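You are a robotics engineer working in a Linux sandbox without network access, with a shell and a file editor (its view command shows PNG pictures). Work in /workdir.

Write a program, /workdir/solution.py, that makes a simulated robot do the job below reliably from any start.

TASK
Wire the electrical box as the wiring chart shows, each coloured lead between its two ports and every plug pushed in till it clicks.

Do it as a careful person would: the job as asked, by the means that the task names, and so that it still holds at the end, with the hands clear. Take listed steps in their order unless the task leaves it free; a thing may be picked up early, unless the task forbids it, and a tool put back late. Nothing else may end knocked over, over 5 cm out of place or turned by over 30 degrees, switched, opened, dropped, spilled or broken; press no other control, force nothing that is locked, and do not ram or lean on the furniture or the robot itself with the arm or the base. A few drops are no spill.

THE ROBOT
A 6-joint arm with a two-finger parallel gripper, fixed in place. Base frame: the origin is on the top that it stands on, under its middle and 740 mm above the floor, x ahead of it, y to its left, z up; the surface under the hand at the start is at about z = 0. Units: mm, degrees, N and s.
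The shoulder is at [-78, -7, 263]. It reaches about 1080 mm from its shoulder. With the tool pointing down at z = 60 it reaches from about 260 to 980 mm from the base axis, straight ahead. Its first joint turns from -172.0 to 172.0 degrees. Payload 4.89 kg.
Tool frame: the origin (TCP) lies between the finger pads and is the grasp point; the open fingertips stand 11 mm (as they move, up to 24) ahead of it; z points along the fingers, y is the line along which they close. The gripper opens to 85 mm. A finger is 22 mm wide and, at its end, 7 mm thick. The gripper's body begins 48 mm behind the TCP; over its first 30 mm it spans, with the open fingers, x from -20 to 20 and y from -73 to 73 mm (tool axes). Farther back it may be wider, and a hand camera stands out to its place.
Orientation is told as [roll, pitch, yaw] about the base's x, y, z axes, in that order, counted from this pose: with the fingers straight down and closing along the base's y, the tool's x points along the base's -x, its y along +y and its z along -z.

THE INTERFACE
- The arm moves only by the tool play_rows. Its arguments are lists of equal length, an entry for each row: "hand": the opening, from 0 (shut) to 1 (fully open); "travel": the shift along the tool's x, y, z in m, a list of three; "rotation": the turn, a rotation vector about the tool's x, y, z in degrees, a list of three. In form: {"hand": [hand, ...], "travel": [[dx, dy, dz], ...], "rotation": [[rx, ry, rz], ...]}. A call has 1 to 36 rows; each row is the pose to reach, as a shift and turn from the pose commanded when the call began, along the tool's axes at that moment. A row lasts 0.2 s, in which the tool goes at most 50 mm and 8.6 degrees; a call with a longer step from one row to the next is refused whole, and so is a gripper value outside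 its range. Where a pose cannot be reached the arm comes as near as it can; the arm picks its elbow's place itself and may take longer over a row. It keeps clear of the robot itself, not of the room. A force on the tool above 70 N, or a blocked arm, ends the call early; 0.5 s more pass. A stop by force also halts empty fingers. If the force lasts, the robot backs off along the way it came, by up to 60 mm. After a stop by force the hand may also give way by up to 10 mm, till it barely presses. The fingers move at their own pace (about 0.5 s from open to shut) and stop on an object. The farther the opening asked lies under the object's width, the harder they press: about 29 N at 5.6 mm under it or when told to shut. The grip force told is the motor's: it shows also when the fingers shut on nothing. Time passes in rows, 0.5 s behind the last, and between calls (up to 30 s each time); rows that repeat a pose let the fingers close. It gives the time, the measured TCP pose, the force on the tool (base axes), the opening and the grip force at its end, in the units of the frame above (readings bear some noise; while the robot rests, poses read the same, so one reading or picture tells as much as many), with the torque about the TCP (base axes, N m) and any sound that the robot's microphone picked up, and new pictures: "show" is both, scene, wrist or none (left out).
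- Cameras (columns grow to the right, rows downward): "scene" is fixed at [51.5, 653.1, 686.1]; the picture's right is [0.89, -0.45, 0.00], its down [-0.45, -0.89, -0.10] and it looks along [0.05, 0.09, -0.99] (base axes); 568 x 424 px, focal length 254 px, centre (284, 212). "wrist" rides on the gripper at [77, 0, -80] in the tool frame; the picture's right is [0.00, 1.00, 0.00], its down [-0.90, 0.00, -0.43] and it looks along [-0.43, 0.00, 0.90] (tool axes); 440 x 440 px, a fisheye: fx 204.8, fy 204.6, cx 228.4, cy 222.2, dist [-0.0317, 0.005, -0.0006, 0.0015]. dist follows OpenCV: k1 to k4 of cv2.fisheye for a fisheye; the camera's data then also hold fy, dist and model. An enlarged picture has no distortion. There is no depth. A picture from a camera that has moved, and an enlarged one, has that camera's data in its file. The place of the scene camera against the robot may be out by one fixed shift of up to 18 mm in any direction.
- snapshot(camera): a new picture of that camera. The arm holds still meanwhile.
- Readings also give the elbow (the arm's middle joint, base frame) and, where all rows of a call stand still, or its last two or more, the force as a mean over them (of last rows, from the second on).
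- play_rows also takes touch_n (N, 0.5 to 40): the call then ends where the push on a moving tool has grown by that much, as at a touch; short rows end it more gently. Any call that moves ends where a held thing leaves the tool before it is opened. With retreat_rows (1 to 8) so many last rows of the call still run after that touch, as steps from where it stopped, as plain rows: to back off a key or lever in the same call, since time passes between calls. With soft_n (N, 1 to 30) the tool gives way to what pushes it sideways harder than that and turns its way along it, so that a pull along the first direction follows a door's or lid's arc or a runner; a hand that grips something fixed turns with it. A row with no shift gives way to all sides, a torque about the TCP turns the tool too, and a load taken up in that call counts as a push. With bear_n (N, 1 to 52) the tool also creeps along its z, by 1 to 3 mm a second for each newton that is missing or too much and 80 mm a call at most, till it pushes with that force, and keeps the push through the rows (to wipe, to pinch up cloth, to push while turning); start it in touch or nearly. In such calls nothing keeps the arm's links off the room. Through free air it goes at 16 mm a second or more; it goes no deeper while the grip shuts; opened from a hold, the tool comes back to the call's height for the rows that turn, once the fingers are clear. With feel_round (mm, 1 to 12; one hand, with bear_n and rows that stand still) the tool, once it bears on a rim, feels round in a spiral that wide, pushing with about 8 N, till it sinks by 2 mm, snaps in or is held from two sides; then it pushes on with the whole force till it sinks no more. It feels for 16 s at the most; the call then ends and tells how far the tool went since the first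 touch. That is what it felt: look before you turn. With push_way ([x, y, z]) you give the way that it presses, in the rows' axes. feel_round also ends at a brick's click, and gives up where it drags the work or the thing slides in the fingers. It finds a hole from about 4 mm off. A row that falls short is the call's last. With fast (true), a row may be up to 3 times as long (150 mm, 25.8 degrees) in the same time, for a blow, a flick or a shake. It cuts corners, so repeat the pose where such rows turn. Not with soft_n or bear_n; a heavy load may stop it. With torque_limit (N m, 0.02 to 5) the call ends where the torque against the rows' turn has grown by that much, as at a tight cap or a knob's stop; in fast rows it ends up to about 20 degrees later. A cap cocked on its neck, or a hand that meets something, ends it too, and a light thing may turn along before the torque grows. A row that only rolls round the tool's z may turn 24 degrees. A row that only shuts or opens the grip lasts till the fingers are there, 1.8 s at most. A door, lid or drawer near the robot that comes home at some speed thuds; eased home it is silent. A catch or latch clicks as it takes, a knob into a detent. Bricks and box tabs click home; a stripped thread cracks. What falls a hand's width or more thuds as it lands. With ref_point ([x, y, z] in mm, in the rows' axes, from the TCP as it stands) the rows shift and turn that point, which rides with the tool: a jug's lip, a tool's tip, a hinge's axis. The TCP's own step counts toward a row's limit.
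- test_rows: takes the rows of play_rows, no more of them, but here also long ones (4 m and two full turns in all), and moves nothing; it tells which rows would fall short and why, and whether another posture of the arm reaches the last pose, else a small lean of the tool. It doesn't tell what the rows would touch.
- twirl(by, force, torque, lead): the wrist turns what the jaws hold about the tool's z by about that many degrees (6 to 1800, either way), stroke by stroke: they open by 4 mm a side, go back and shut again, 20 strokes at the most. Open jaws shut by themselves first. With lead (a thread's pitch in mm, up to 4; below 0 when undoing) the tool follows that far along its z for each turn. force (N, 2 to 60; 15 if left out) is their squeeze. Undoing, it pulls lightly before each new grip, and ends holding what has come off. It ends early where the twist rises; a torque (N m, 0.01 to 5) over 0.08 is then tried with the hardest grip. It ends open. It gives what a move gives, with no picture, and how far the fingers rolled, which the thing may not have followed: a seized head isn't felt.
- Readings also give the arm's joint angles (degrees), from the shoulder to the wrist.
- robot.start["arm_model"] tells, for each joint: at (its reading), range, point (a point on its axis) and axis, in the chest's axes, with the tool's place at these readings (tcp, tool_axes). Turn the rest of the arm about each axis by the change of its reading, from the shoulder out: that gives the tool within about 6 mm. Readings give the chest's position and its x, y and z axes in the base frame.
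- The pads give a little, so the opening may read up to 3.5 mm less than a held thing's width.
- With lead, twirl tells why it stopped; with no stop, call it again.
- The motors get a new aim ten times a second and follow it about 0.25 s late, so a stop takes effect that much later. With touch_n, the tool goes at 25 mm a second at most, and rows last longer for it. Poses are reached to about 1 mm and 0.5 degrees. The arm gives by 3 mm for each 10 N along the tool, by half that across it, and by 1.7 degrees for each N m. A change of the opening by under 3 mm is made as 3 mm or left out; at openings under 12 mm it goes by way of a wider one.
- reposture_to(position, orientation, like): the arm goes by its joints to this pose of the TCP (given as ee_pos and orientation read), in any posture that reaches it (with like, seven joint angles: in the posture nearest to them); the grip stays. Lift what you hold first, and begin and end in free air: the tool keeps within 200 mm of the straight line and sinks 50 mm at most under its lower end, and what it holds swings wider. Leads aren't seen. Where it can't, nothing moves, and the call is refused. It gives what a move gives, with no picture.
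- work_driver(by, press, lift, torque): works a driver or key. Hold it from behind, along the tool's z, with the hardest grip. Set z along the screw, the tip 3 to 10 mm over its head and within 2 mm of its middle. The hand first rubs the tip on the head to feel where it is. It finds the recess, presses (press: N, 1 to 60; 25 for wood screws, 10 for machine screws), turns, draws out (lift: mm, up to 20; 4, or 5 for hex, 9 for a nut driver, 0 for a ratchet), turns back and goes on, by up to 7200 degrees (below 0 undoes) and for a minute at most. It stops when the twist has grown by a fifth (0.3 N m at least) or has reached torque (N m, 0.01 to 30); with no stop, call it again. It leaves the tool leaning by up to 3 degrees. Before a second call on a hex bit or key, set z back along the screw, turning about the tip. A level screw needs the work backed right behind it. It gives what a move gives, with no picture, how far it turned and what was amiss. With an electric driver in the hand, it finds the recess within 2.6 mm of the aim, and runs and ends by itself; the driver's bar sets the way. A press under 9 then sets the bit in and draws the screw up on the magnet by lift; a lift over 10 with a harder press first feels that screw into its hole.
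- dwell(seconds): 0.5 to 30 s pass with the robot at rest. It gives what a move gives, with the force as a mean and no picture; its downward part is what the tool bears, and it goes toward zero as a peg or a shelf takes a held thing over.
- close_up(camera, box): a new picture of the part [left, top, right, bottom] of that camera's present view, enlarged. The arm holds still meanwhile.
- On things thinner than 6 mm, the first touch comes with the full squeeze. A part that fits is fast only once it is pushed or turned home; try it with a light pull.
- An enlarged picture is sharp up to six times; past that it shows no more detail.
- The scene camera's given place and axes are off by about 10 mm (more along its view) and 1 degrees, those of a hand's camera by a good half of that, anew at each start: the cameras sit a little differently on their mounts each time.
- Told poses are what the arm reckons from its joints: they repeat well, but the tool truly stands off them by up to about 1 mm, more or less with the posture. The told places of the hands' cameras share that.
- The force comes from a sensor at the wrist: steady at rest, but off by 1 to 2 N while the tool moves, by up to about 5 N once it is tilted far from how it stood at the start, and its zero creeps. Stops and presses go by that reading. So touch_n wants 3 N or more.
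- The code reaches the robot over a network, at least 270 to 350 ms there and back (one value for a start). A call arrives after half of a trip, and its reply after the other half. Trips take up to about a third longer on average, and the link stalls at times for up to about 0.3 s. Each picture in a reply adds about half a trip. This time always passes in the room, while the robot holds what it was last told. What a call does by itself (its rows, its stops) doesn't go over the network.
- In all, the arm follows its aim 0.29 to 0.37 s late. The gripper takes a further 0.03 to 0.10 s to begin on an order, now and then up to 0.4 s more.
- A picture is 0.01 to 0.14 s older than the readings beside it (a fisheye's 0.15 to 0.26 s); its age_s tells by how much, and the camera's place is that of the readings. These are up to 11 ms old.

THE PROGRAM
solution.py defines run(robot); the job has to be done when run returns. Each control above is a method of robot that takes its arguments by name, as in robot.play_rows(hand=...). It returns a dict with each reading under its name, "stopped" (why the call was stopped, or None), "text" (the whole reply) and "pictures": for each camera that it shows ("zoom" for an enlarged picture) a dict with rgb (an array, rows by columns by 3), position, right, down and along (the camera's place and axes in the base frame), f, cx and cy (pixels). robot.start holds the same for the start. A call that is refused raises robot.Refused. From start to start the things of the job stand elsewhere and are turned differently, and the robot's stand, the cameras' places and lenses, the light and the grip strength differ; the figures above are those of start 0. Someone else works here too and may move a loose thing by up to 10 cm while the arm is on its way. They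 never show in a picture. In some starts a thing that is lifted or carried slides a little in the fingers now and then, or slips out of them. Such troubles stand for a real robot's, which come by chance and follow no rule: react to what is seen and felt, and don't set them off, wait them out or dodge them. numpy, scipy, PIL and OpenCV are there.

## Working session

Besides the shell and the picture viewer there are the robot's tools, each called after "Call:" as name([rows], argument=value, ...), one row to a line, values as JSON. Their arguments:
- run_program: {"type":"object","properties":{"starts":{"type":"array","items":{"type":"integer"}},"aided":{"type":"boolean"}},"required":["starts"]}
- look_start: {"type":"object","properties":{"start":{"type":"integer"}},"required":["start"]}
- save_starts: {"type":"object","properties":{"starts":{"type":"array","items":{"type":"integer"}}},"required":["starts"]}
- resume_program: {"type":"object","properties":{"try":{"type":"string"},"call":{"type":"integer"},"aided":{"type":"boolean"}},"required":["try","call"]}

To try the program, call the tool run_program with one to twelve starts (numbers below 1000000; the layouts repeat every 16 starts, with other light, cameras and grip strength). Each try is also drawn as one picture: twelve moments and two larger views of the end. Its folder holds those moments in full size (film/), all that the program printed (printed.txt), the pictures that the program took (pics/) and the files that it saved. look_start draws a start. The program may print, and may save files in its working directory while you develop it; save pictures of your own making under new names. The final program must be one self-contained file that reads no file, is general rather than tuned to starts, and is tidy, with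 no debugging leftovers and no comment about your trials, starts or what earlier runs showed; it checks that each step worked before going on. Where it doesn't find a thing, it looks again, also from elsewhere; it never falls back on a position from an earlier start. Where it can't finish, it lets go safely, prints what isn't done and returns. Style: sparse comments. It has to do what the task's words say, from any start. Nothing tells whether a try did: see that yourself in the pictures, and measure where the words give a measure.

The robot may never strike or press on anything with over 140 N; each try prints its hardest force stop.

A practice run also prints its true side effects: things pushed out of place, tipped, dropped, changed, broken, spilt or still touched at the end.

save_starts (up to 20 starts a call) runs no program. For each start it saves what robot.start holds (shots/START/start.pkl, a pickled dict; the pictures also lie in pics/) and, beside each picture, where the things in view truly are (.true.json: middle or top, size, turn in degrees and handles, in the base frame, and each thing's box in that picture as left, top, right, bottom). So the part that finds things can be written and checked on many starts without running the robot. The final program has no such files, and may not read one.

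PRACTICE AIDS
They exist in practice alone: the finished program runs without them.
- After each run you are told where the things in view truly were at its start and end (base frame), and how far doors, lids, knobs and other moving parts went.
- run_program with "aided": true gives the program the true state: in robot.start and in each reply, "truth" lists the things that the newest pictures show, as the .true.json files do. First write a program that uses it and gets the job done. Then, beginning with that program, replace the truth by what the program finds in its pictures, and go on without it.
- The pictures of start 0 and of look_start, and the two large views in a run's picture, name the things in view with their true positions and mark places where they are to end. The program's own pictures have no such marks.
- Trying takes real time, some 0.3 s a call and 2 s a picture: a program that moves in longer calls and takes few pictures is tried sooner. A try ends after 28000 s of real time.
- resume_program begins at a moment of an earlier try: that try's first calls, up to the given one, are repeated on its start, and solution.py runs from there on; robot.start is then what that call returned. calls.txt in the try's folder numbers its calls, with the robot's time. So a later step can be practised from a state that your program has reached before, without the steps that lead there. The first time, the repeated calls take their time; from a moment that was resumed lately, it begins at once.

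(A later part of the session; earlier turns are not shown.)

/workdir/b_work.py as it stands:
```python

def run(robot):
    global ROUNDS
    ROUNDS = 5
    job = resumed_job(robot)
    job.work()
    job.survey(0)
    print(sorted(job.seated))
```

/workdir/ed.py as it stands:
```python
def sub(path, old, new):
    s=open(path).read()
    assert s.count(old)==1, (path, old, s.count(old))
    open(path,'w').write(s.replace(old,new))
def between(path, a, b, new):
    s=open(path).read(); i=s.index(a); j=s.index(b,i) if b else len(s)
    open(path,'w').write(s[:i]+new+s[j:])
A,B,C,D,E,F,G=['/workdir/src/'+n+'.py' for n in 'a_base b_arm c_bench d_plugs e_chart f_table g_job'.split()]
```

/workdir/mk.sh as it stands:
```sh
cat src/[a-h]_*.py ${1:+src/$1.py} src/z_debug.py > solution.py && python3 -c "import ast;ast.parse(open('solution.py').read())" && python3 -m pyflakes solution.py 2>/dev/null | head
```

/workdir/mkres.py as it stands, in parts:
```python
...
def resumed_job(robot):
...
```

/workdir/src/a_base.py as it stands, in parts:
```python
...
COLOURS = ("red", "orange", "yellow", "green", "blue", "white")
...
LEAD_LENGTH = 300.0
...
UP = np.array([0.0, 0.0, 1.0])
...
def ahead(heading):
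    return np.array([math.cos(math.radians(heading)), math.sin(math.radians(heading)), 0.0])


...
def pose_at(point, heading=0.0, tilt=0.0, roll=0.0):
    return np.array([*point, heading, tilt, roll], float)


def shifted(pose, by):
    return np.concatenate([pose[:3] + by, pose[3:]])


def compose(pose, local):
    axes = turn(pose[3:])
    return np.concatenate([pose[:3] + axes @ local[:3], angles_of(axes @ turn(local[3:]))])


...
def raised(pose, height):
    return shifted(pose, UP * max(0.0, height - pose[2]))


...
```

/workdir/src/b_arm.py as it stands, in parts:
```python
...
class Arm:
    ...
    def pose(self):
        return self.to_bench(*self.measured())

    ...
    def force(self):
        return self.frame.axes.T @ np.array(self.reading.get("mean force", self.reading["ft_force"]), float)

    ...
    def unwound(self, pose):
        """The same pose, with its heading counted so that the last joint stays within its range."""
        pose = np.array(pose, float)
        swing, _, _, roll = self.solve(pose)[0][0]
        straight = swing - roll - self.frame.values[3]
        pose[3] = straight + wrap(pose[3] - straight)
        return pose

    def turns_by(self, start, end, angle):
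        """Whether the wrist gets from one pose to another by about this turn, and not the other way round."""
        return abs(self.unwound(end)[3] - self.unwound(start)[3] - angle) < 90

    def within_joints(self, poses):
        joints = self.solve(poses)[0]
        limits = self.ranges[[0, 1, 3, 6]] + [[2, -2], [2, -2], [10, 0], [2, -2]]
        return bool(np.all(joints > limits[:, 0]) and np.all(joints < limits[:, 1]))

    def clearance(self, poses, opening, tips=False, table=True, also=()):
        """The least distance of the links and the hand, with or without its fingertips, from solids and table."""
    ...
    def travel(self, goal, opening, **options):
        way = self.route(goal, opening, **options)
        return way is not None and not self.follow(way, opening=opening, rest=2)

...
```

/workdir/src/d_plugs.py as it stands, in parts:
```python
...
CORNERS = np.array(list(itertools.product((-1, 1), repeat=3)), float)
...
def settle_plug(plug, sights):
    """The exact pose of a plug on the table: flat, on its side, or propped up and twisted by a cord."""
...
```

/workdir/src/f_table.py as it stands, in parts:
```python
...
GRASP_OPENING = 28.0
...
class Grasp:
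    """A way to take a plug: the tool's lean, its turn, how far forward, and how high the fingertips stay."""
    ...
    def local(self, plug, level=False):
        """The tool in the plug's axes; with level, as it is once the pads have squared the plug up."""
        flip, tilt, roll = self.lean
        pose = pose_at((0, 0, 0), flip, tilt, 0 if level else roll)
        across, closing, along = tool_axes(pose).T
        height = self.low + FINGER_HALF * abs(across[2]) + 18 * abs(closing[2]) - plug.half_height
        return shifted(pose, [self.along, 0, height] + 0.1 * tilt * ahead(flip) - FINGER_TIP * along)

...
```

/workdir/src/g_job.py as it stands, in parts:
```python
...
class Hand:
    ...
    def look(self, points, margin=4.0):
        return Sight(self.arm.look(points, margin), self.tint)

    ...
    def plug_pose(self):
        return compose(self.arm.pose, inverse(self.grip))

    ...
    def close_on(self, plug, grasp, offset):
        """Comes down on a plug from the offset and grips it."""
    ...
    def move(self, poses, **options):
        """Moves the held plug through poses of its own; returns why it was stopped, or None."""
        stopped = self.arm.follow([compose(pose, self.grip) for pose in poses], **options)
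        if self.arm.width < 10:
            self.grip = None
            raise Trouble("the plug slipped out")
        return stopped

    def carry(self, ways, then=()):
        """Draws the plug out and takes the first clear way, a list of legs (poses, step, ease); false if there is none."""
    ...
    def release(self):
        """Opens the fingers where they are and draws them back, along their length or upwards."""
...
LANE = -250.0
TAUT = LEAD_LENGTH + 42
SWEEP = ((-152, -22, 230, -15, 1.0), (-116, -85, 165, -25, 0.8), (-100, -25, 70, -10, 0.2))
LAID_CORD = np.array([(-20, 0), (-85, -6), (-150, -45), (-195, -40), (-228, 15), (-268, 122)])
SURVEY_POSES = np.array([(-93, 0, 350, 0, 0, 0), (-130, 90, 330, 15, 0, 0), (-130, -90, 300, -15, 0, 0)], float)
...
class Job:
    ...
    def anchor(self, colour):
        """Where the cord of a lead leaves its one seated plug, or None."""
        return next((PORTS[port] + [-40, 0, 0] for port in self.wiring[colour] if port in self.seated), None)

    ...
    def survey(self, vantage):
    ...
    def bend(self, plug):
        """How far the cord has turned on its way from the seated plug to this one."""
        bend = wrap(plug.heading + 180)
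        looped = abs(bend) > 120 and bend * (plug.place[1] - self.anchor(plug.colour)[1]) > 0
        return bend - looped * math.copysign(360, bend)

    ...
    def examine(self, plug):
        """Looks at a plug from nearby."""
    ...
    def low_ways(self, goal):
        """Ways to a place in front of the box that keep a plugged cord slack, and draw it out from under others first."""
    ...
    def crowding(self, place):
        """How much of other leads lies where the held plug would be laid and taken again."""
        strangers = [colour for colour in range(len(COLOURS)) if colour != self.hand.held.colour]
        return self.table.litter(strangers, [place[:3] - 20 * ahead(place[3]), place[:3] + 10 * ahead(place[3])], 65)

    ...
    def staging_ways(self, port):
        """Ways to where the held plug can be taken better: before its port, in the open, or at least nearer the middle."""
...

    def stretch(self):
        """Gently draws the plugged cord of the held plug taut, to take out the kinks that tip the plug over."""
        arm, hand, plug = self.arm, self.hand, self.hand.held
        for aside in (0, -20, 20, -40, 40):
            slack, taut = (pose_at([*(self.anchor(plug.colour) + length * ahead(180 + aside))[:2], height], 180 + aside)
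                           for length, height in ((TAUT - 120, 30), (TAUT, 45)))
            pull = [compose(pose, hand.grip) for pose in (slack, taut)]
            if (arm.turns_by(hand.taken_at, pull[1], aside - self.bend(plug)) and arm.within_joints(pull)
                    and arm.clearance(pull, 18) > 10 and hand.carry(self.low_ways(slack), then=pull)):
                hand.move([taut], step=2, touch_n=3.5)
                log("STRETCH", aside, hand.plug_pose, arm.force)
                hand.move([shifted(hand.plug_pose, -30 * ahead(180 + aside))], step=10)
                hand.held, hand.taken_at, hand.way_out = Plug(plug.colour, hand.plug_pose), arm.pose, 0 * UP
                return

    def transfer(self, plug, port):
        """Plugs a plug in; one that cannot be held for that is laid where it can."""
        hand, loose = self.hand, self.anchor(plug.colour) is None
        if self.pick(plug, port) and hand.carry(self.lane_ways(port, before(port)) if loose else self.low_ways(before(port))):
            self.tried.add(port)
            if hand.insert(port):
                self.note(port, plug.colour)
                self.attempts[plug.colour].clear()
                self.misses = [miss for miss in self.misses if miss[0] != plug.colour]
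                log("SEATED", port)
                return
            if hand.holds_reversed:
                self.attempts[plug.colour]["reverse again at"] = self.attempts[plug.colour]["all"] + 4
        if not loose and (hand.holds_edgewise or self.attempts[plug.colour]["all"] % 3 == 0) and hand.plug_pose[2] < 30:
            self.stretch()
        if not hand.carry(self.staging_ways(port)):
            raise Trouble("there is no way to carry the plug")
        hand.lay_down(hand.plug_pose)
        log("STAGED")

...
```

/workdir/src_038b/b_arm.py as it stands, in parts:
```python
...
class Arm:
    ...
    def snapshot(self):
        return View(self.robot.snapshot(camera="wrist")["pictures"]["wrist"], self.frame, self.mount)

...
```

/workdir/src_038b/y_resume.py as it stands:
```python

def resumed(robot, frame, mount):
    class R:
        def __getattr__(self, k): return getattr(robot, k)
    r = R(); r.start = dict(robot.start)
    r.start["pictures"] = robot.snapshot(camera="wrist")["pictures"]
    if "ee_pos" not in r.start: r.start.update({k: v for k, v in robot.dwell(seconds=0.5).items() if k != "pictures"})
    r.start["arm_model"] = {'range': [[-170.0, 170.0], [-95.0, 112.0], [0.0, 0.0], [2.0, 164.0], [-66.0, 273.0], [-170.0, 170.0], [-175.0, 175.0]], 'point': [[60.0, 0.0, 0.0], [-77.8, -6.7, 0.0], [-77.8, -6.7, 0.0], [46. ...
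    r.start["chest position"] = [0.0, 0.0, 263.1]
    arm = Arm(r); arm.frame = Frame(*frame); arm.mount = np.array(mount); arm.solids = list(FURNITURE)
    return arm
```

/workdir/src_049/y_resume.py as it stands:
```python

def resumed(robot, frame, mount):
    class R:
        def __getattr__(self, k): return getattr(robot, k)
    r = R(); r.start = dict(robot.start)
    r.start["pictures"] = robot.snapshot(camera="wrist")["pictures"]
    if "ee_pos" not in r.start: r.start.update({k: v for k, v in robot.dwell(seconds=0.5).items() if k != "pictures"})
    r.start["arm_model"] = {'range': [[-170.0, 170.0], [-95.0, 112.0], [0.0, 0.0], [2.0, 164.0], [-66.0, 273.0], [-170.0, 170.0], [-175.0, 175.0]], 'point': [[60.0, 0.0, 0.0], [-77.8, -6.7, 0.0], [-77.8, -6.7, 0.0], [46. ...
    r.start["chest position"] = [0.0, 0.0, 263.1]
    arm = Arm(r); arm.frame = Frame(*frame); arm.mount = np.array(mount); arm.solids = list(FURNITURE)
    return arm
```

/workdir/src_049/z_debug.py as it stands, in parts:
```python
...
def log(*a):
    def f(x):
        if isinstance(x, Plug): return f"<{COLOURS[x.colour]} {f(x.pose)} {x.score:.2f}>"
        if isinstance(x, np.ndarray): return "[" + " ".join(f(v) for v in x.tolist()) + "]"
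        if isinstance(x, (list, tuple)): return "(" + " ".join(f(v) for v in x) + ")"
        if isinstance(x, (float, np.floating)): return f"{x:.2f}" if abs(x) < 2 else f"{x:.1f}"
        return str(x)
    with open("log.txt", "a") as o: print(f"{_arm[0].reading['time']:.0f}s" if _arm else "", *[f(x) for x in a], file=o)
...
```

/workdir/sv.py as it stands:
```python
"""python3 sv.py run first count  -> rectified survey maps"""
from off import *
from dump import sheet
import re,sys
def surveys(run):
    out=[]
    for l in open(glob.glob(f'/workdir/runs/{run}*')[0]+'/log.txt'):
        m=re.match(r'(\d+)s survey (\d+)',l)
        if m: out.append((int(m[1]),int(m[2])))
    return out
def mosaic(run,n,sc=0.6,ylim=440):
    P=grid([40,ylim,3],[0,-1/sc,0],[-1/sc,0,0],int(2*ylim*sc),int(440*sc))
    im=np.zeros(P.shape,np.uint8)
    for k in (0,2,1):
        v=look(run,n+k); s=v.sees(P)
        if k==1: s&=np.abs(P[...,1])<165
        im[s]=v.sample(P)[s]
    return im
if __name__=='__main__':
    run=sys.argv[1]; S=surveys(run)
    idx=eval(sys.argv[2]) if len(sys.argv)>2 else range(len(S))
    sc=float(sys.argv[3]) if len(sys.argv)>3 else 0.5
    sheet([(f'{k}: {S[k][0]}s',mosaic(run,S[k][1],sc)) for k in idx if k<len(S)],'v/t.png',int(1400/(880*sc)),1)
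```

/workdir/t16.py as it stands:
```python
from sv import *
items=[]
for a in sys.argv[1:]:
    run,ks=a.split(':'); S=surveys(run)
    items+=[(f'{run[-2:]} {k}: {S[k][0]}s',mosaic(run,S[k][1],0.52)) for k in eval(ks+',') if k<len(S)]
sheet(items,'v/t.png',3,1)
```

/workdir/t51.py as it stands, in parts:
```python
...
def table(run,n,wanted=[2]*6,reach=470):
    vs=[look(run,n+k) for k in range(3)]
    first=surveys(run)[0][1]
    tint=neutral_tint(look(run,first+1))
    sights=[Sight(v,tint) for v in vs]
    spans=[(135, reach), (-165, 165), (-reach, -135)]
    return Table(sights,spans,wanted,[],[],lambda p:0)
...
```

```bash
cd /workdir && grep -v "survey\|costs\|nearer\|examine" runs/052_start138/log.txt | cut -c1-210; python3 t16.py 052_start138:0,1,2,3,4,5
```

```text
1216s next <orange [-224.2 -22.5 7.0 91.0 0.00 0.00] 0.85> 11
1228s grasp <orange [-223.9 -21.4 10.3 91.5 -1.85 105.8] 0.55> 2.4 (0 0 0) 0 5.2 [0.00 0.00 45.0]
1234s width 14.0 [0.05 -0.85 0.20 0.36 -0.10 -0.21] [0.43 0.15 -0.32]
1234s carry [-201.7 -44.2 45.0 91.1] [-262.0 -96.0 45.0 180.0] [-262.0 -96.0 40.0 180.0] [-262.0 -96.0 30.0 180.0]
1254s STRETCH 0 [-371.5 -97.1 44.3 180.0 -0.20 0.20] [3.1 0.28 0.10]
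1256s carry [-284.6 -96.5 45.0 179.9] [-265.0 -66.0 45.0 115.0] [-265.0 -66.0 40.0 115.0] [-265.0 -66.0 30.0 115.0] [-230.4 -44.2 35.0 115.0] [-265.0 -66.0 30.0 115.0]
1265s ROLL 52.0
1274s STAGED
1284s next <orange [-274.6 -70.8 7.0 135.6 0.00 0.00] 0.84> 11
1296s grasp <orange [-274.4 -70.9 9.9 135.6 -2.4 99.4] 0.54> 2.5 (0 15 0) 0 1.50 [0.00 0.00 45.0]
1302s width 14.0 [-0.11 -0.27 -0.19 0.09 0.50 0.10] [0.13 0.03 -0.57]
1302s carry [-237.4 -78.3 45.0 136.1] [-262.0 -96.0 45.0 180.0] [-262.0 -96.0 40.0 180.0] [-262.0 -96.0 30.0 180.0]
1321s STRETCH 0 [-372.6 -96.2 44.6 -180.0 0.20 -0.29] [3.2 0.35 -1.00]
1323s carry [-285.0 -96.5 45.0 -180.0] [-265.0 24.0 45.0 115.0] [-265.0 24.0 40.0 115.0] [-265.0 24.0 30.0 115.0] [-211.0 44.4 35.0 115.0] [-265.0 24.0 30.0 115.0]
1332s ROLL -52.0
1341s STAGED
1351s next <orange [-256.8 30.0 7.0 112.0 0.00 0.00] 0.81> 11
1363s grasp <orange [-257.5 29.3 9.5 113.6 -1.99 99.6] 0.54> 2.5 (0 -15 0) 0 1.50 [0.00 0.00 45.0]
1369s width 14.0 [-0.24 -0.02 -0.19 -0.20 -0.30 0.19] [0.70 0.25 0.76]
1369s carry [-225.2 -8.4 45.0 114.7] [-262.0 -96.0 45.0 180.0] [-262.0 -96.0 40.0 180.0] [-262.0 -96.0 30.0 180.0]
1389s STRETCH 0 [-372.6 -96.0 43.4 179.9 -0.00 0.19] [4.2 0.35 0.00]
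1391s carry [-285.3 -96.0 45.0 179.9] [-265.0 49.0 45.0 115.0] [-265.0 49.0 40.0 115.0] [-265.0 49.0 30.0 115.0] [-231.1 98.5 35.0 115.0] [-265.0 49.0 30.0 115.0]
1401s ROLL 52.0
1410s STAGED
1419s next <orange [-274.0 42.6 7.0 120.8 0.00 0.00] 0.83> 11
1437s grasp <orange [-274.1 41.5 9.5 122.7 -1.32 98.8] 0.56> 2.6 (180 0 0) 0 1.50 [0.00 0.00 45.0]
1443s width 14.0 [-0.17 0.26 -0.24 0.08 0.10 -0.20] [0.83 -0.04 -0.03]
1443s carry [-236.9 0.11 45.0 123.0] [-262.0 -96.0 45.0 180.0] [-262.0 -96.0 40.0 180.0] [-262.0 -96.0 30.0 180.0]
1463s STRETCH 0 [-372.4 -96.8 43.9 -179.8 -0.10 -0.10] [4.0 0.49 -0.60]
1465s carry [-285.1 -95.9 45.0 -179.8] [-265.0 -66.0 45.0 115.0] [-265.0 -66.0 40.0 115.0] [-265.0 -66.0 30.0 115.0] [-251.3 -38.5 35.0 115.0] [-265.0 -66.0 30.0 115.0]
1475s ROLL -52.0
1484s STAGED
1493s next <orange [-257.1 -60.0 7.0 123.6 0.00 0.00] 0.95> 11
1505s grasp <orange [-256.5 -59.2 9.7 133.2 -9.9 -86.4] 0.55> 2.7 (0 0 0) 0 1.50 [0.00 0.00 45.0]
1512s width 14.0 [-0.50 0.05 -0.24 0.15 0.10 -0.10] [0.59 0.21 0.23]
1512s carry [-224.8 -69.9 45.0 122.9] [-262.0 -96.0 45.0 180.0] [-262.0 -96.0 40.0 180.0] [-262.0 -96.0 30.0 180.0]
1531s STRETCH 0 [-373.5 -96.2 43.1 179.8 -0.30 -0.00] [4.2 0.56 -0.20]
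1533s carry [-285.9 -96.1 45.0 179.8] [-265.0 -156.0 45.0 -115.0] [-265.0 -156.0 40.0 -115.0] [-265.0 -156.0 30.0 -115.0] [-241.9 -146.4 35.0 -115.0] [-265.0 -156.0 30.0 -115.0]
1541s ROLL 52.0
1550s STAGED
```

View /workdir/v/t.png

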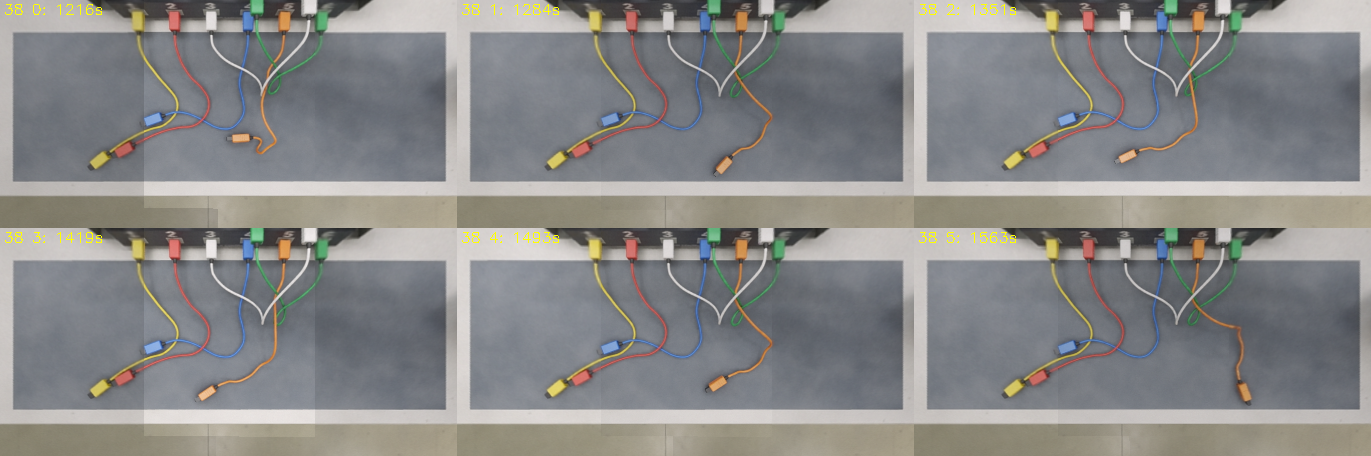

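```bash
cd /workdir && cat > e1.py <<'E'
from ed import *
between(G, '''    def stretch(self):''', '''    def transfer(self, plug, port):''', '''    def stretch(self):
        """Gently draws the plugged cord of the held plug taut, to take out its kinks, and eases it to a place on the mat."""
        arm, hand, plug = self.arm, self.hand, self.hand.held

        def out(length, aside, height, turned=0, roll=0):
            return pose_at([*(self.anchor(plug.colour) + length * ahead(180 + aside))[:2], height], 180 + aside + turned, 0, roll)
        sides = sorted((-1, 1), key=lambda side: self.crowding(out(265, SIDEWAYS[0] * side, 0)))
        for roll, aside, side in itertools.product((hand.roll, -hand.roll) if hand.holds_edgewise else (0,), (0, -20, 20, -40, 40), sides):
            slack, taut = out(TAUT - 120, aside, 30), out(TAUT, aside, 45, 0, roll)
            rolled, place = out(TAUT - 70, aside, 45, 0, roll), out(265, aside / 2 + SIDEWAYS[0] * side, 34, SIDEWAYS[1] * side, roll)
            pull = [compose(pose, hand.grip) for pose in (slack, rolled, taut, place, shifted(place, -6 * UP))]
            if (arm.turns_by(hand.taken_at, pull[0], aside - self.bend(plug)) and arm.within_joints(pull) and np.ptp([arm.unwound(p)[3] for p in pull]) < 120
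                    and arm.clearance(pull, GRASP_OPENING) > 4 and hand.carry(self.low_ways(slack), then=pull)):
                hand.move([rolled], step=20, rest=1)
                hand.move([taut], step=2, touch_n=4)
                log("STRETCH", aside, hand.plug_pose, arm.force)
                hand.move([out(TAUT - 45, aside, 45, 0, roll), place], step=12)
                return True
        return False

''')
sub(G, '''        if not loose and (hand.holds_edgewise or self.attempts[plug.colour]["all"] % 3 == 0) and hand.plug_pose[2] < 30:
            self.stretch()
        if not hand.carry(self.staging_ways(port)):
''', '''        kinked = not loose and (hand.holds_edgewise or self.attempts[plug.colour]["all"] % 4 == 0) and hand.plug_pose[2] < 30
        if not (kinked and self.stretch() or hand.carry(self.staging_ways(port))):
''')
sub(G, '''TAUT = LEAD_LENGTH + 42
''', '''TAUT = LEAD_LENGTH + 42
SIDEWAYS = (25, 30)
''')
E
python3 e1.py; sed -i 's/ROUNDS = 5/ROUNDS = 3/' b_work.py; python3 mkres.py 049_start138 1208 b_work.py; sh mk.sh x_res
```

```text
049_start138 call 743 [0, 1, 2, 3, 4, 5, 9, 10]
```

Call:
resume_program(try="049_start138", call=743)

```text
start 138: the program ran to its end; ended at 1384 s after 100 calls; force stops 0; side effects: none; picture: runs/053_start138/film.png
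truly, at the start (base frame, mm): green lead middle [557.0, -617.0, 3.0]; green plug middle [509.0, -713.0, 7.0], turned 140.0 degrees; green plug middle [470.0, -679.0, 7.0], turned 140.0 degrees; red lead middle [632.0, -415.0, 3.0]; red plug middle [571.0, -503.0, 7.0], turned 131.0 degrees; red plug middle [537.0, -463.0, 7.0], turned 131.0 degrees; orange lead middle [522.0, -501.0, 3.0]; orange plug middle [478.0, -601.0, 7.0], turned 136.0 degrees; orange plug middle [440.0, -565.0, 7.0], turned 136.0 degrees; yellow lead middle [377.0, -399.0, 3.0]; yellow plug middle [327.0, -493.0, 7.0], turned 138.0 degrees; yellow plug middle [288.0, -459.0, 7.0], turned 138.0 degrees; blue lead middle [255.0, -306.0, 3.0]; blue plug middle [208.0, -388.0, 7.0], turned 153.0 degrees; blue plug middle [161.0, -365.0, 7.0], turned 153.0 degrees; white lead middle [333.0, -160.0, 3.0]
truly, at the end (base frame, mm): green lead middle [340.0, -448.0, 52.0]; green plug middle [234.0, -459.0, 40.0], turned 135.0 degrees; green plug middle [320.0, -545.0, 106.0], turned 135.0 degrees; red lead middle [514.0, -531.0, 13.0]; red plug middle [660.0, -548.0, 7.0], turned -106.0 degrees; red plug middle [415.0, -640.0, 40.0], turned 135.0 degrees; orange lead middle [411.0, -403.0, 35.0]; orange plug middle [555.0, -388.0, 11.0], turned 82.0 degrees; orange plug middle [280.0, -505.0, 40.0], turned -48.0 degrees; yellow lead middle [556.0, -572.0, 11.0]; yellow plug middle [706.0, -566.0, 7.0], turned -96.0 degrees; yellow plug middle [461.0, -685.0, 40.0], turned 135.0 degrees; blue lead middle [455.0, -481.0, 11.0]; blue plug middle [580.0, -550.0, 7.0], turned -115.0 degrees; blue plug middle [325.0, -550.0, 40.0], turned 135.0 degrees; white lead middle [372.0, -478.0, 52.0]
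[0, 1, 2, 3, 4, 5, 9, 10]
```

```bash
cd /workdir && grep -v "survey\|costs\|nearer\|examine" runs/053_start138/log.txt | cut -c1-170; python3 mkres.py 049_start148 1234 b_work.py; sh mk.sh x_res
```

```text
1216s next <orange [-224.2 -22.7 7.0 91.1 0.00 0.00] 0.85> 11
1228s grasp <orange [-223.9 -21.2 10.1 91.2 -2.2 105.4] 0.54> 2.4 (0 0 0) 0 5.2 [0.00 0.00 45.0]
1234s width 14.0 [-0.11 -0.53 0.41 0.13 0.00 -0.14] [0.56 -0.15 -0.41]
1234s carry [-201.7 -43.9 45.0 92.2] [-262.0 -96.0 45.0 180.0] [-262.0 -96.0 40.0 180.0] [-262.0 -96.0 30.0 180.0]
1251s STRETCH 0 [-373.5 -96.4 45.7 179.7 -0.32 51.9] [5.1 0.56 0.50]
1255s ROLL 52.0
1262s STAGED
1272s next <orange [-287.6 8.3 7.0 135.0 0.00 0.00] 0.87> 11
1285s grasp <orange [-285.4 8.7 10.1 131.0 -2.1 104.5] 0.56> 2.5 (0 15 0) 0 1.50 [0.00 0.00 45.0]
1291s width 14.0 [0.34 0.26 -0.38 -0.10 0.17 0.23] [0.39 0.25 -0.82]
1291s carry [-244.9 -21.9 45.0 130.6] [-248.6 -20.1 45.0 160.0] [-248.6 -20.1 40.0 160.0] [-248.6 -20.1 30.0 160.0]
1308s STRETCH -20 [-353.6 18.4 45.3 159.5 0.35 -51.9] [3.5 -0.43 -1.60]
1311s ROLL -52.0
1318s STAGED
1328s next <orange [-255.4 57.7 7.0 112.8 0.00 0.00] 0.81> 11
1340s grasp <orange [-255.7 56.4 10.0 113.6 -2.7 102.4] 0.56> 2.5 (0 -15 0) 0 1.50 [0.00 0.00 45.0]
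1346s width 14.0 [0.28 -0.03 -0.02 -0.01 -0.06 0.13] [0.44 0.17 0.58]
1346s carry [-223.8 10.8 45.0 118.1] [-262.0 -96.0 45.0 180.0] [-262.0 -96.0 40.0 180.0] [-262.0 -96.0 30.0 180.0]
1363s STRETCH 0 [-371.1 -95.8 44.7 -179.4 0.48 51.9] [4.0 0.49 0.70]
1367s ROLL 52.0
1374s STAGED
049_start148 call 737 [0, 1, 2, 3, 4, 6, 7, 8, 11]
```

```bash
cd /workdir && cat > b_twist.py <<'E'

COL = "orange"
TURNS = (180, 180, 180)
def run(robot):
  job = resumed_job(robot); arm, hand = job.arm, job.hand
  colour = COLOURS.index(COL)
  for theta in TURNS + (None,):
    job.survey(0)
    plug, sight = job.examine([p for p in job.table.plugs if p.colour == colour][0])
    print("seen", plug.pose.round(), plug.on_side)
    if theta is None or not plug.on_side: return
    anchor = job.anchor(colour)
    at = lambda d, z=45, h=180: pose_at([anchor[0] - d, anchor[1], z], h)
    for flip, sign in itertools.product((0, 180), (1, -1)):
        grasp = Grasp(0, 0, flip, 0, 5.2); grip = grasp.local(plug, True)
        top = [compose(at(120, 285, 180 + sign * theta * k / 4), grip) for k in range(5)]
        if arm.turns_by(grasp.pose(plug), top[0], -job.bend(plug)) and arm.turns_by(top[0], top[-1], sign * theta) and arm.travel(shifted(grasp.pose(plug), 45 * UP), GRASP_OPENING, then=[grasp.pose(plug), *top]):
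            break
    else:
        print("no grasp"); return
    plug = settle_plug(plug, [sight, hand.look(plug.place + CORNERS * [30, 30, 7])])
    hand.close_on(plug, grasp, 45 * UP)
    print("width", arm.width, flip, sign)
    hand.move([raised(hand.plug_pose, 45), at(250), at(250, 160), at(120, 285)], step=20, rest=3)
    print(arm.force.round(1))
    hand.move([at(120, 285, 180 + sign * theta * k / 4) for k in range(5)], step=20, rest=3)
    print(arm.force.round(1)); robot.snapshot(camera="scene")
    hand.move([at(120, 285, 180 + sign * theta * k / 4) for k in range(5)][::-1], step=20, rest=3)
    hand.move([at(250, 160), at(300, 45)], step=20)
    hand.move([at(345)], step=2, touch_n=3.5)
    place = at(265, 12) + [0, 50, 0, -30, 0, 0]
    hand.move([shifted(place, 15 * UP)], step=10, rest=2)
    hand.move([place], step=4, touch_n=4)
    hand.release()
E
python3 mkres.py 049_start138 1208 b_twist.py; sh mk.sh x_res
```

```text
049_start138 call 743 [0, 1, 2, 3, 4, 5, 9, 10]
```

Call:
resume_program(try="049_start138", call=743)

```text
start 138: the program ran to its end; ended at 1286 s after 37 calls; force stops 0; side effects: none; picture: runs/054_start138/film.png
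truly, at the start (base frame, mm): green lead middle [557.0, -617.0, 3.0]; green plug middle [509.0, -713.0, 7.0], turned 140.0 degrees; green plug middle [470.0, -679.0, 7.0], turned 140.0 degrees; red lead middle [632.0, -415.0, 3.0]; red plug middle [571.0, -503.0, 7.0], turned 131.0 degrees; red plug middle [537.0, -463.0, 7.0], turned 131.0 degrees; orange lead middle [522.0, -501.0, 3.0]; orange plug middle [478.0, -601.0, 7.0], turned 136.0 degrees; orange plug middle [440.0, -565.0, 7.0], turned 136.0 degrees; yellow lead middle [377.0, -399.0, 3.0]; yellow plug middle [327.0, -493.0, 7.0], turned 138.0 degrees; yellow plug middle [288.0, -459.0, 7.0], turned 138.0 degrees; blue lead middle [255.0, -306.0, 3.0]; blue plug middle [208.0, -388.0, 7.0], turned 153.0 degrees; blue plug middle [161.0, -365.0, 7.0], turned 153.0 degrees; white lead middle [333.0, -160.0, 3.0]
truly, at the end (base frame, mm): green lead middle [340.0, -448.0, 53.0]; green plug middle [234.0, -459.0, 40.0], turned 135.0 degrees; green plug middle [320.0, -545.0, 106.0], turned 135.0 degrees; red lead middle [514.0, -531.0, 13.0]; red plug middle [660.0, -548.0, 7.0], turned -106.0 degrees; red plug middle [415.0, -640.0, 40.0], turned 135.0 degrees; orange lead middle [395.0, -385.0, 33.0]; orange plug middle [529.0, -320.0, 12.0], turned -95.0 degrees; orange plug middle [280.0, -504.0, 40.0], turned -47.0 degrees; yellow lead middle [556.0, -572.0, 11.0]; yellow plug middle [706.0, -566.0, 7.0], turned -96.0 degrees; yellow plug middle [461.0, -685.0, 40.0], turned 135.0 degrees; blue lead middle [456.0, -481.0, 11.0]; blue plug middle [580.0, -550.0, 7.0], turned -115.0 degrees; blue plug middle [325.0, -550.0, 40.0], turned 135.0 degrees; white lead middle [372.0, -478.0, 52.0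]
seen [-225.  -22.   12.   94.    1.  107.] True
width 14.0 0 -1
[ 0.5 -0.1 -1. ]
[ 1.2  0.1 -1.6]
seen [-313.  -55.   12.  130.   -5.   37.] False
```

```bash
cd /workdir && ls runs | tail -4 && sed -i 's/TURNS = (180, 180, 180)/TURNS = (205, 205)/; s/COL = "orange"/COL = "white"/' b_twist.py && python3 mkres.py 049_start148 1291 b_twist.py && sh mk.sh x_res && python3 t16.py 054_start138:0,1
```

```text
051_start138
052_start138
053_start138
054_start138
049_start148 call 792 [0, 1, 2, 3, 4, 6, 7, 8, 11]
```

View /workdir/v/t.png

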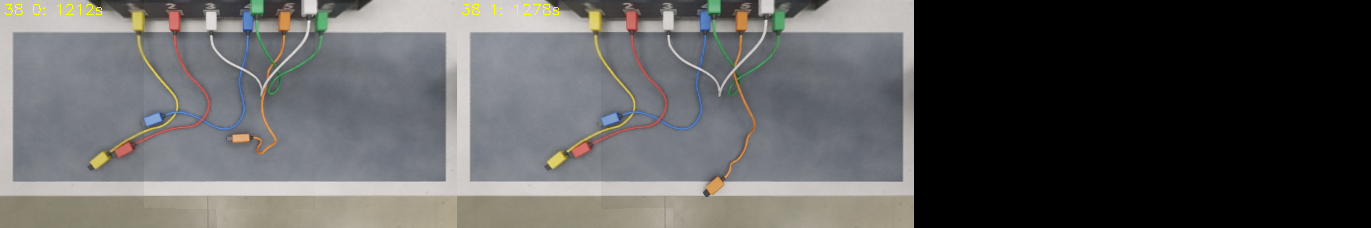

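```bash
cd /workdir && ls && ls src && wc -l src/*.py && cat mk.sh && cat src/a_base.py
```

```text
b_stretch.py
b_twist.py
b_work.py
ba.py
ba2.py
cal6.pkl
cal6b.pkl
cases.pkl
dump.py
e1.py
ed.py
exp1.py
exp2.py
exp3.py
expc.py
fake.py
lib.py
m1.py
m2.py
m3.py
matf.py
mk.sh
mkres.py
mkroll.py
mont.py
off.py
pics
rep.py
rep.sh
runs
shots
solution.py
src
src_030
src_031
src_032
src_038b
src_049
st.py
start0
sv.py
t1.py
t10.py
t11.py
t12.py
t13.py
t14.py
t15.py
t16.py
t17.py
t18.py
t19.py
t2.py
t20.py
t21.py
t22.py
t23.py
t24.py
t25.py
t26.py
t27.py
t28.py
t29.py
t3.py
t30.py
t31.py
t32.py
t33.py
t34.py
t35.py
t36.py
t37.py
t38.py
t39.py
t4.py
t40.py
t41.py
t42.py
t43.py
t44.py
t45.py
t5.py
t50.py
t51.py
t52.py
t53.py
t54.py
t55.py
t56.py
t57.py
t58.py
t59.py
t6.py
t7.py
t8.py
t9.py
tile.py
tops.pkl
v
a_base.py
b_arm.py
c_bench.py
d_plugs.py
e_chart.py
f_table.py
g_job.py
x_cal.py
x_collect.py
x_feel.py
x_force.py
x_hang.py
x_hang2.py
x_lay.py
x_res.py
x_roll.py
x_roll_body.py
x_t.py
x_t2.py
x_under.py
y_resume.py
z_debug.py
   168 src/a_base.py
   241 src/b_arm.py
   136 src/c_bench.py
   231 src/d_plugs.py
    53 src/e_chart.py
   169 src/f_table.py
   729 src/g_job.py
    20 src/x_cal.py
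    37 src/x_collect.py
    27 src/x_feel.py
    23 src/x_force.py
    33 src/x_hang.py
    31 src/x_hang2.py
    15 src/x_lay.py
    58 src/x_res.py
    50 src/x_roll.py
    35 src/x_roll_body.py
    40 src/x_t.py
     4 src/x_t2.py
     2 src/x_under.py
    11 src/y_resume.py
    31 src/z_debug.py
  2144 total
cat src/[a-h]_*.py ${1:+src/$1.py} src/z_debug.py > solution.py && python3 -c "import ast;ast.parse(open('solution.py').read())" && python3 -m pyflakes solution.py 2>/dev/null | head
"""Wires the electrical box: reads the chart, then plugs each lead into its two ports.

Work is done in a bench frame: origin on the table under the middle of the port face,
x into the box, y to the left, z up. A pose is (x, y, z, heading, tilt, roll), in mm and degrees.
"""
import collections
import functools
import itertools
import math

import cv2
import numpy as np
from numpy.lib.stride_tricks import sliding_window_view
from scipy.ndimage import distance_transform_edt
from scipy.optimize import least_squares, linear_sum_assignment
from scipy.sparse.csgraph import dijkstra, minimum_spanning_tree
from scipy.spatial.transform import Rotation as Rot

COLOURS = ("red", "orange", "yellow", "green", "blue", "white")
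WHITE = COLOURS.index("white")
HUES = np.array([4.0, 36.0, 54.0, 146.0, -150.0])
PORT_NAMES = ("1", "2", "3", "4", "5", "6", "COMP", "FAN", "PUMP", "VALVE", "FLOW", "ALARM")
PORTS = np.array([[0.0, pitch * (2.5 - i), z] for pitch, z in ((64, 40), (76, 106)) for i in range(6)])
MAT_HALF = (145.0, 420.0)
MAT_MIDDLE = -165.0
TABLE_EDGE = -340.0
BODY = np.array([16.0, 9.0, 7.0])
NOSE = np.array([5.0, 5.4, 3.4])
LEAD_LENGTH = 300.0
FINGER_TIP = 23.5
FINGER_HALF = 11.0
FULL_OPEN = 85.0
TILT = 35.0
DOWN = np.diag([-1.0, 1.0, -1.0])
UP = np.array([0.0, 0.0, 1.0])


class Trouble(Exception):
    """A step did not work; the caller looks again and decides anew."""


def unit(v):
    return v / np.linalg.norm(v, axis=-1, keepdims=True)


def wrap(angle):
    return (angle + 180.0) % 360.0 - 180.0


def ahead(heading):
    return np.array([math.cos(math.radians(heading)), math.sin(math.radians(heading)), 0.0])


def bearing(way):
    return math.degrees(math.atan2(way[1], way[0]))


def turn(angles):
    """Axes (forward, left, up) for rows of (heading, tilt, roll); tilt lifts the front."""
    a = np.asarray(angles, float)
    return Rot.from_euler("ZXY", np.stack([a[..., 0], a[..., 2], -a[..., 1]], -1), degrees=True).as_matrix()


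def angles_of(axes):
    heading, roll, dip = Rot.from_matrix(axes).as_euler("ZXY", degrees=True)
    return np.array([heading, -dip, roll])


def tool_axes(pose):
    return turn(np.asarray(pose, float)[..., 3:]) @ DOWN


def ramp(values, low, high):
    return np.clip((values - low) / (high - low), 0, 1)


def pose_at(point, heading=0.0, tilt=0.0, roll=0.0):
    return np.array([*point, heading, tilt, roll], float)


def shifted(pose, by):
    return np.concatenate([pose[:3] + by, pose[3:]])


def compose(pose, local):
    axes = turn(pose[3:])
    return np.concatenate([pose[:3] + axes @ local[:3], angles_of(axes @ turn(local[3:]))])


def inverse(pose):
    axes = turn(pose[3:]).T
    return np.concatenate([-axes @ pose[:3], angles_of(axes)])


def raised(pose, height):
    return shifted(pose, UP * max(0.0, height - pose[2]))


def grid(origin, along_u, along_v, width, height):
    u, v = np.meshgrid(np.arange(width), np.arange(height))
    return np.asarray(origin, float) + u[..., None] * np.asarray(along_u) + v[..., None] * np.asarray(along_v)


def pixels(image, uv):
    """Bilinear values of an image at any array of pixel positions."""
    flat = np.ascontiguousarray(uv, np.float32).reshape(-1, 2)
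    padded = np.concatenate([flat, np.zeros((-len(flat) % 512, 2), np.float32)]).reshape(-1, 512, 2)
    out = cv2.remap(image, padded, None, cv2.INTER_LINEAR, borderMode=cv2.BORDER_REPLICATE)
    return out.reshape(-1, *image.shape[2:])[:len(flat)].reshape(*uv.shape[:-1], *image.shape[2:])


class Block:
    """A box that the arm has to stay out of."""

    def __init__(self, low, high, pose=(0, 0, 0, 0, 0, 0)):
        self.low, self.high = np.array(low, float), np.array(high, float)
        self.place, self.axes = np.array(pose[:3], float), turn(pose[3:])

    def distance(self, points):
        local = (points - self.place) @ self.axes
        return np.linalg.norm(np.maximum(np.maximum(self.low - local, local - self.high), 0), axis=-1)


class Frame:
    """Where the bench lies in the robot's base frame."""

    def __init__(self, x=0.0, y=0.0, z=0.0, heading=0.0):
        self.values = np.array([x, y, z, heading], float)
        self.origin = self.values[:3]
        self.axes = turn([heading, 0, 0])


class View:
    """A picture with its camera, in a given frame and with a correction of the camera's mount."""

    def __init__(self, picture, frame, mount=None):
        self.picture = picture
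        self.rgb = picture.get("rgb")
        axes = np.stack([picture["right"], picture["down"], picture["along"]], 1).astype(float)
        place = np.array(picture["position"], float)
        if mount is not None:
            place = place + axes @ mount[:3]
            axes = axes @ Rot.from_rotvec(mount[3:], degrees=True).as_matrix()
        self.place = frame.axes.T @ (place - frame.origin)
        self.axes = frame.axes.T @ axes
        self.focal = np.array([picture["f"], picture.get("fy", picture["f"])], float)
        self.centre = np.array([picture["cx"], picture["cy"]], float)
        self.dist = picture["dist"] if picture.get("model") == "fisheye" else None

    def project(self, points):
        p = (np.asarray(points, float) - self.place) @ self.axes
        if self.dist is None:
            return self.centre + self.focal * p[..., :2] / np.maximum(p[..., 2:], 1.0)
        radius = np.linalg.norm(p[..., :2], axis=-1, keepdims=True) + 1e-9
        angle = np.arctan2(radius, p[..., 2:])
        bent = angle * np.polyval([*self.dist[::-1], 1.0], angle ** 2)
        return self.centre + self.focal * p[..., :2] * bent / radius

    def sees(self, points, margin=2.0):
        uv = self.project(points)
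        size = np.array(self.rgb.shape[1::-1])
        seen = np.all((uv > margin) & (uv < size - 1 - margin), -1) & ((points - self.place) @ self.axes[:, 2] > 20)
        if self.dist is not None:
            seen &= np.linalg.norm(uv - self.centre, axis=-1) < 0.48 * size[0]
        return seen

    def sample(self, points, image=None):
        return pixels(self.rgb if image is None else image, self.project(points))
```

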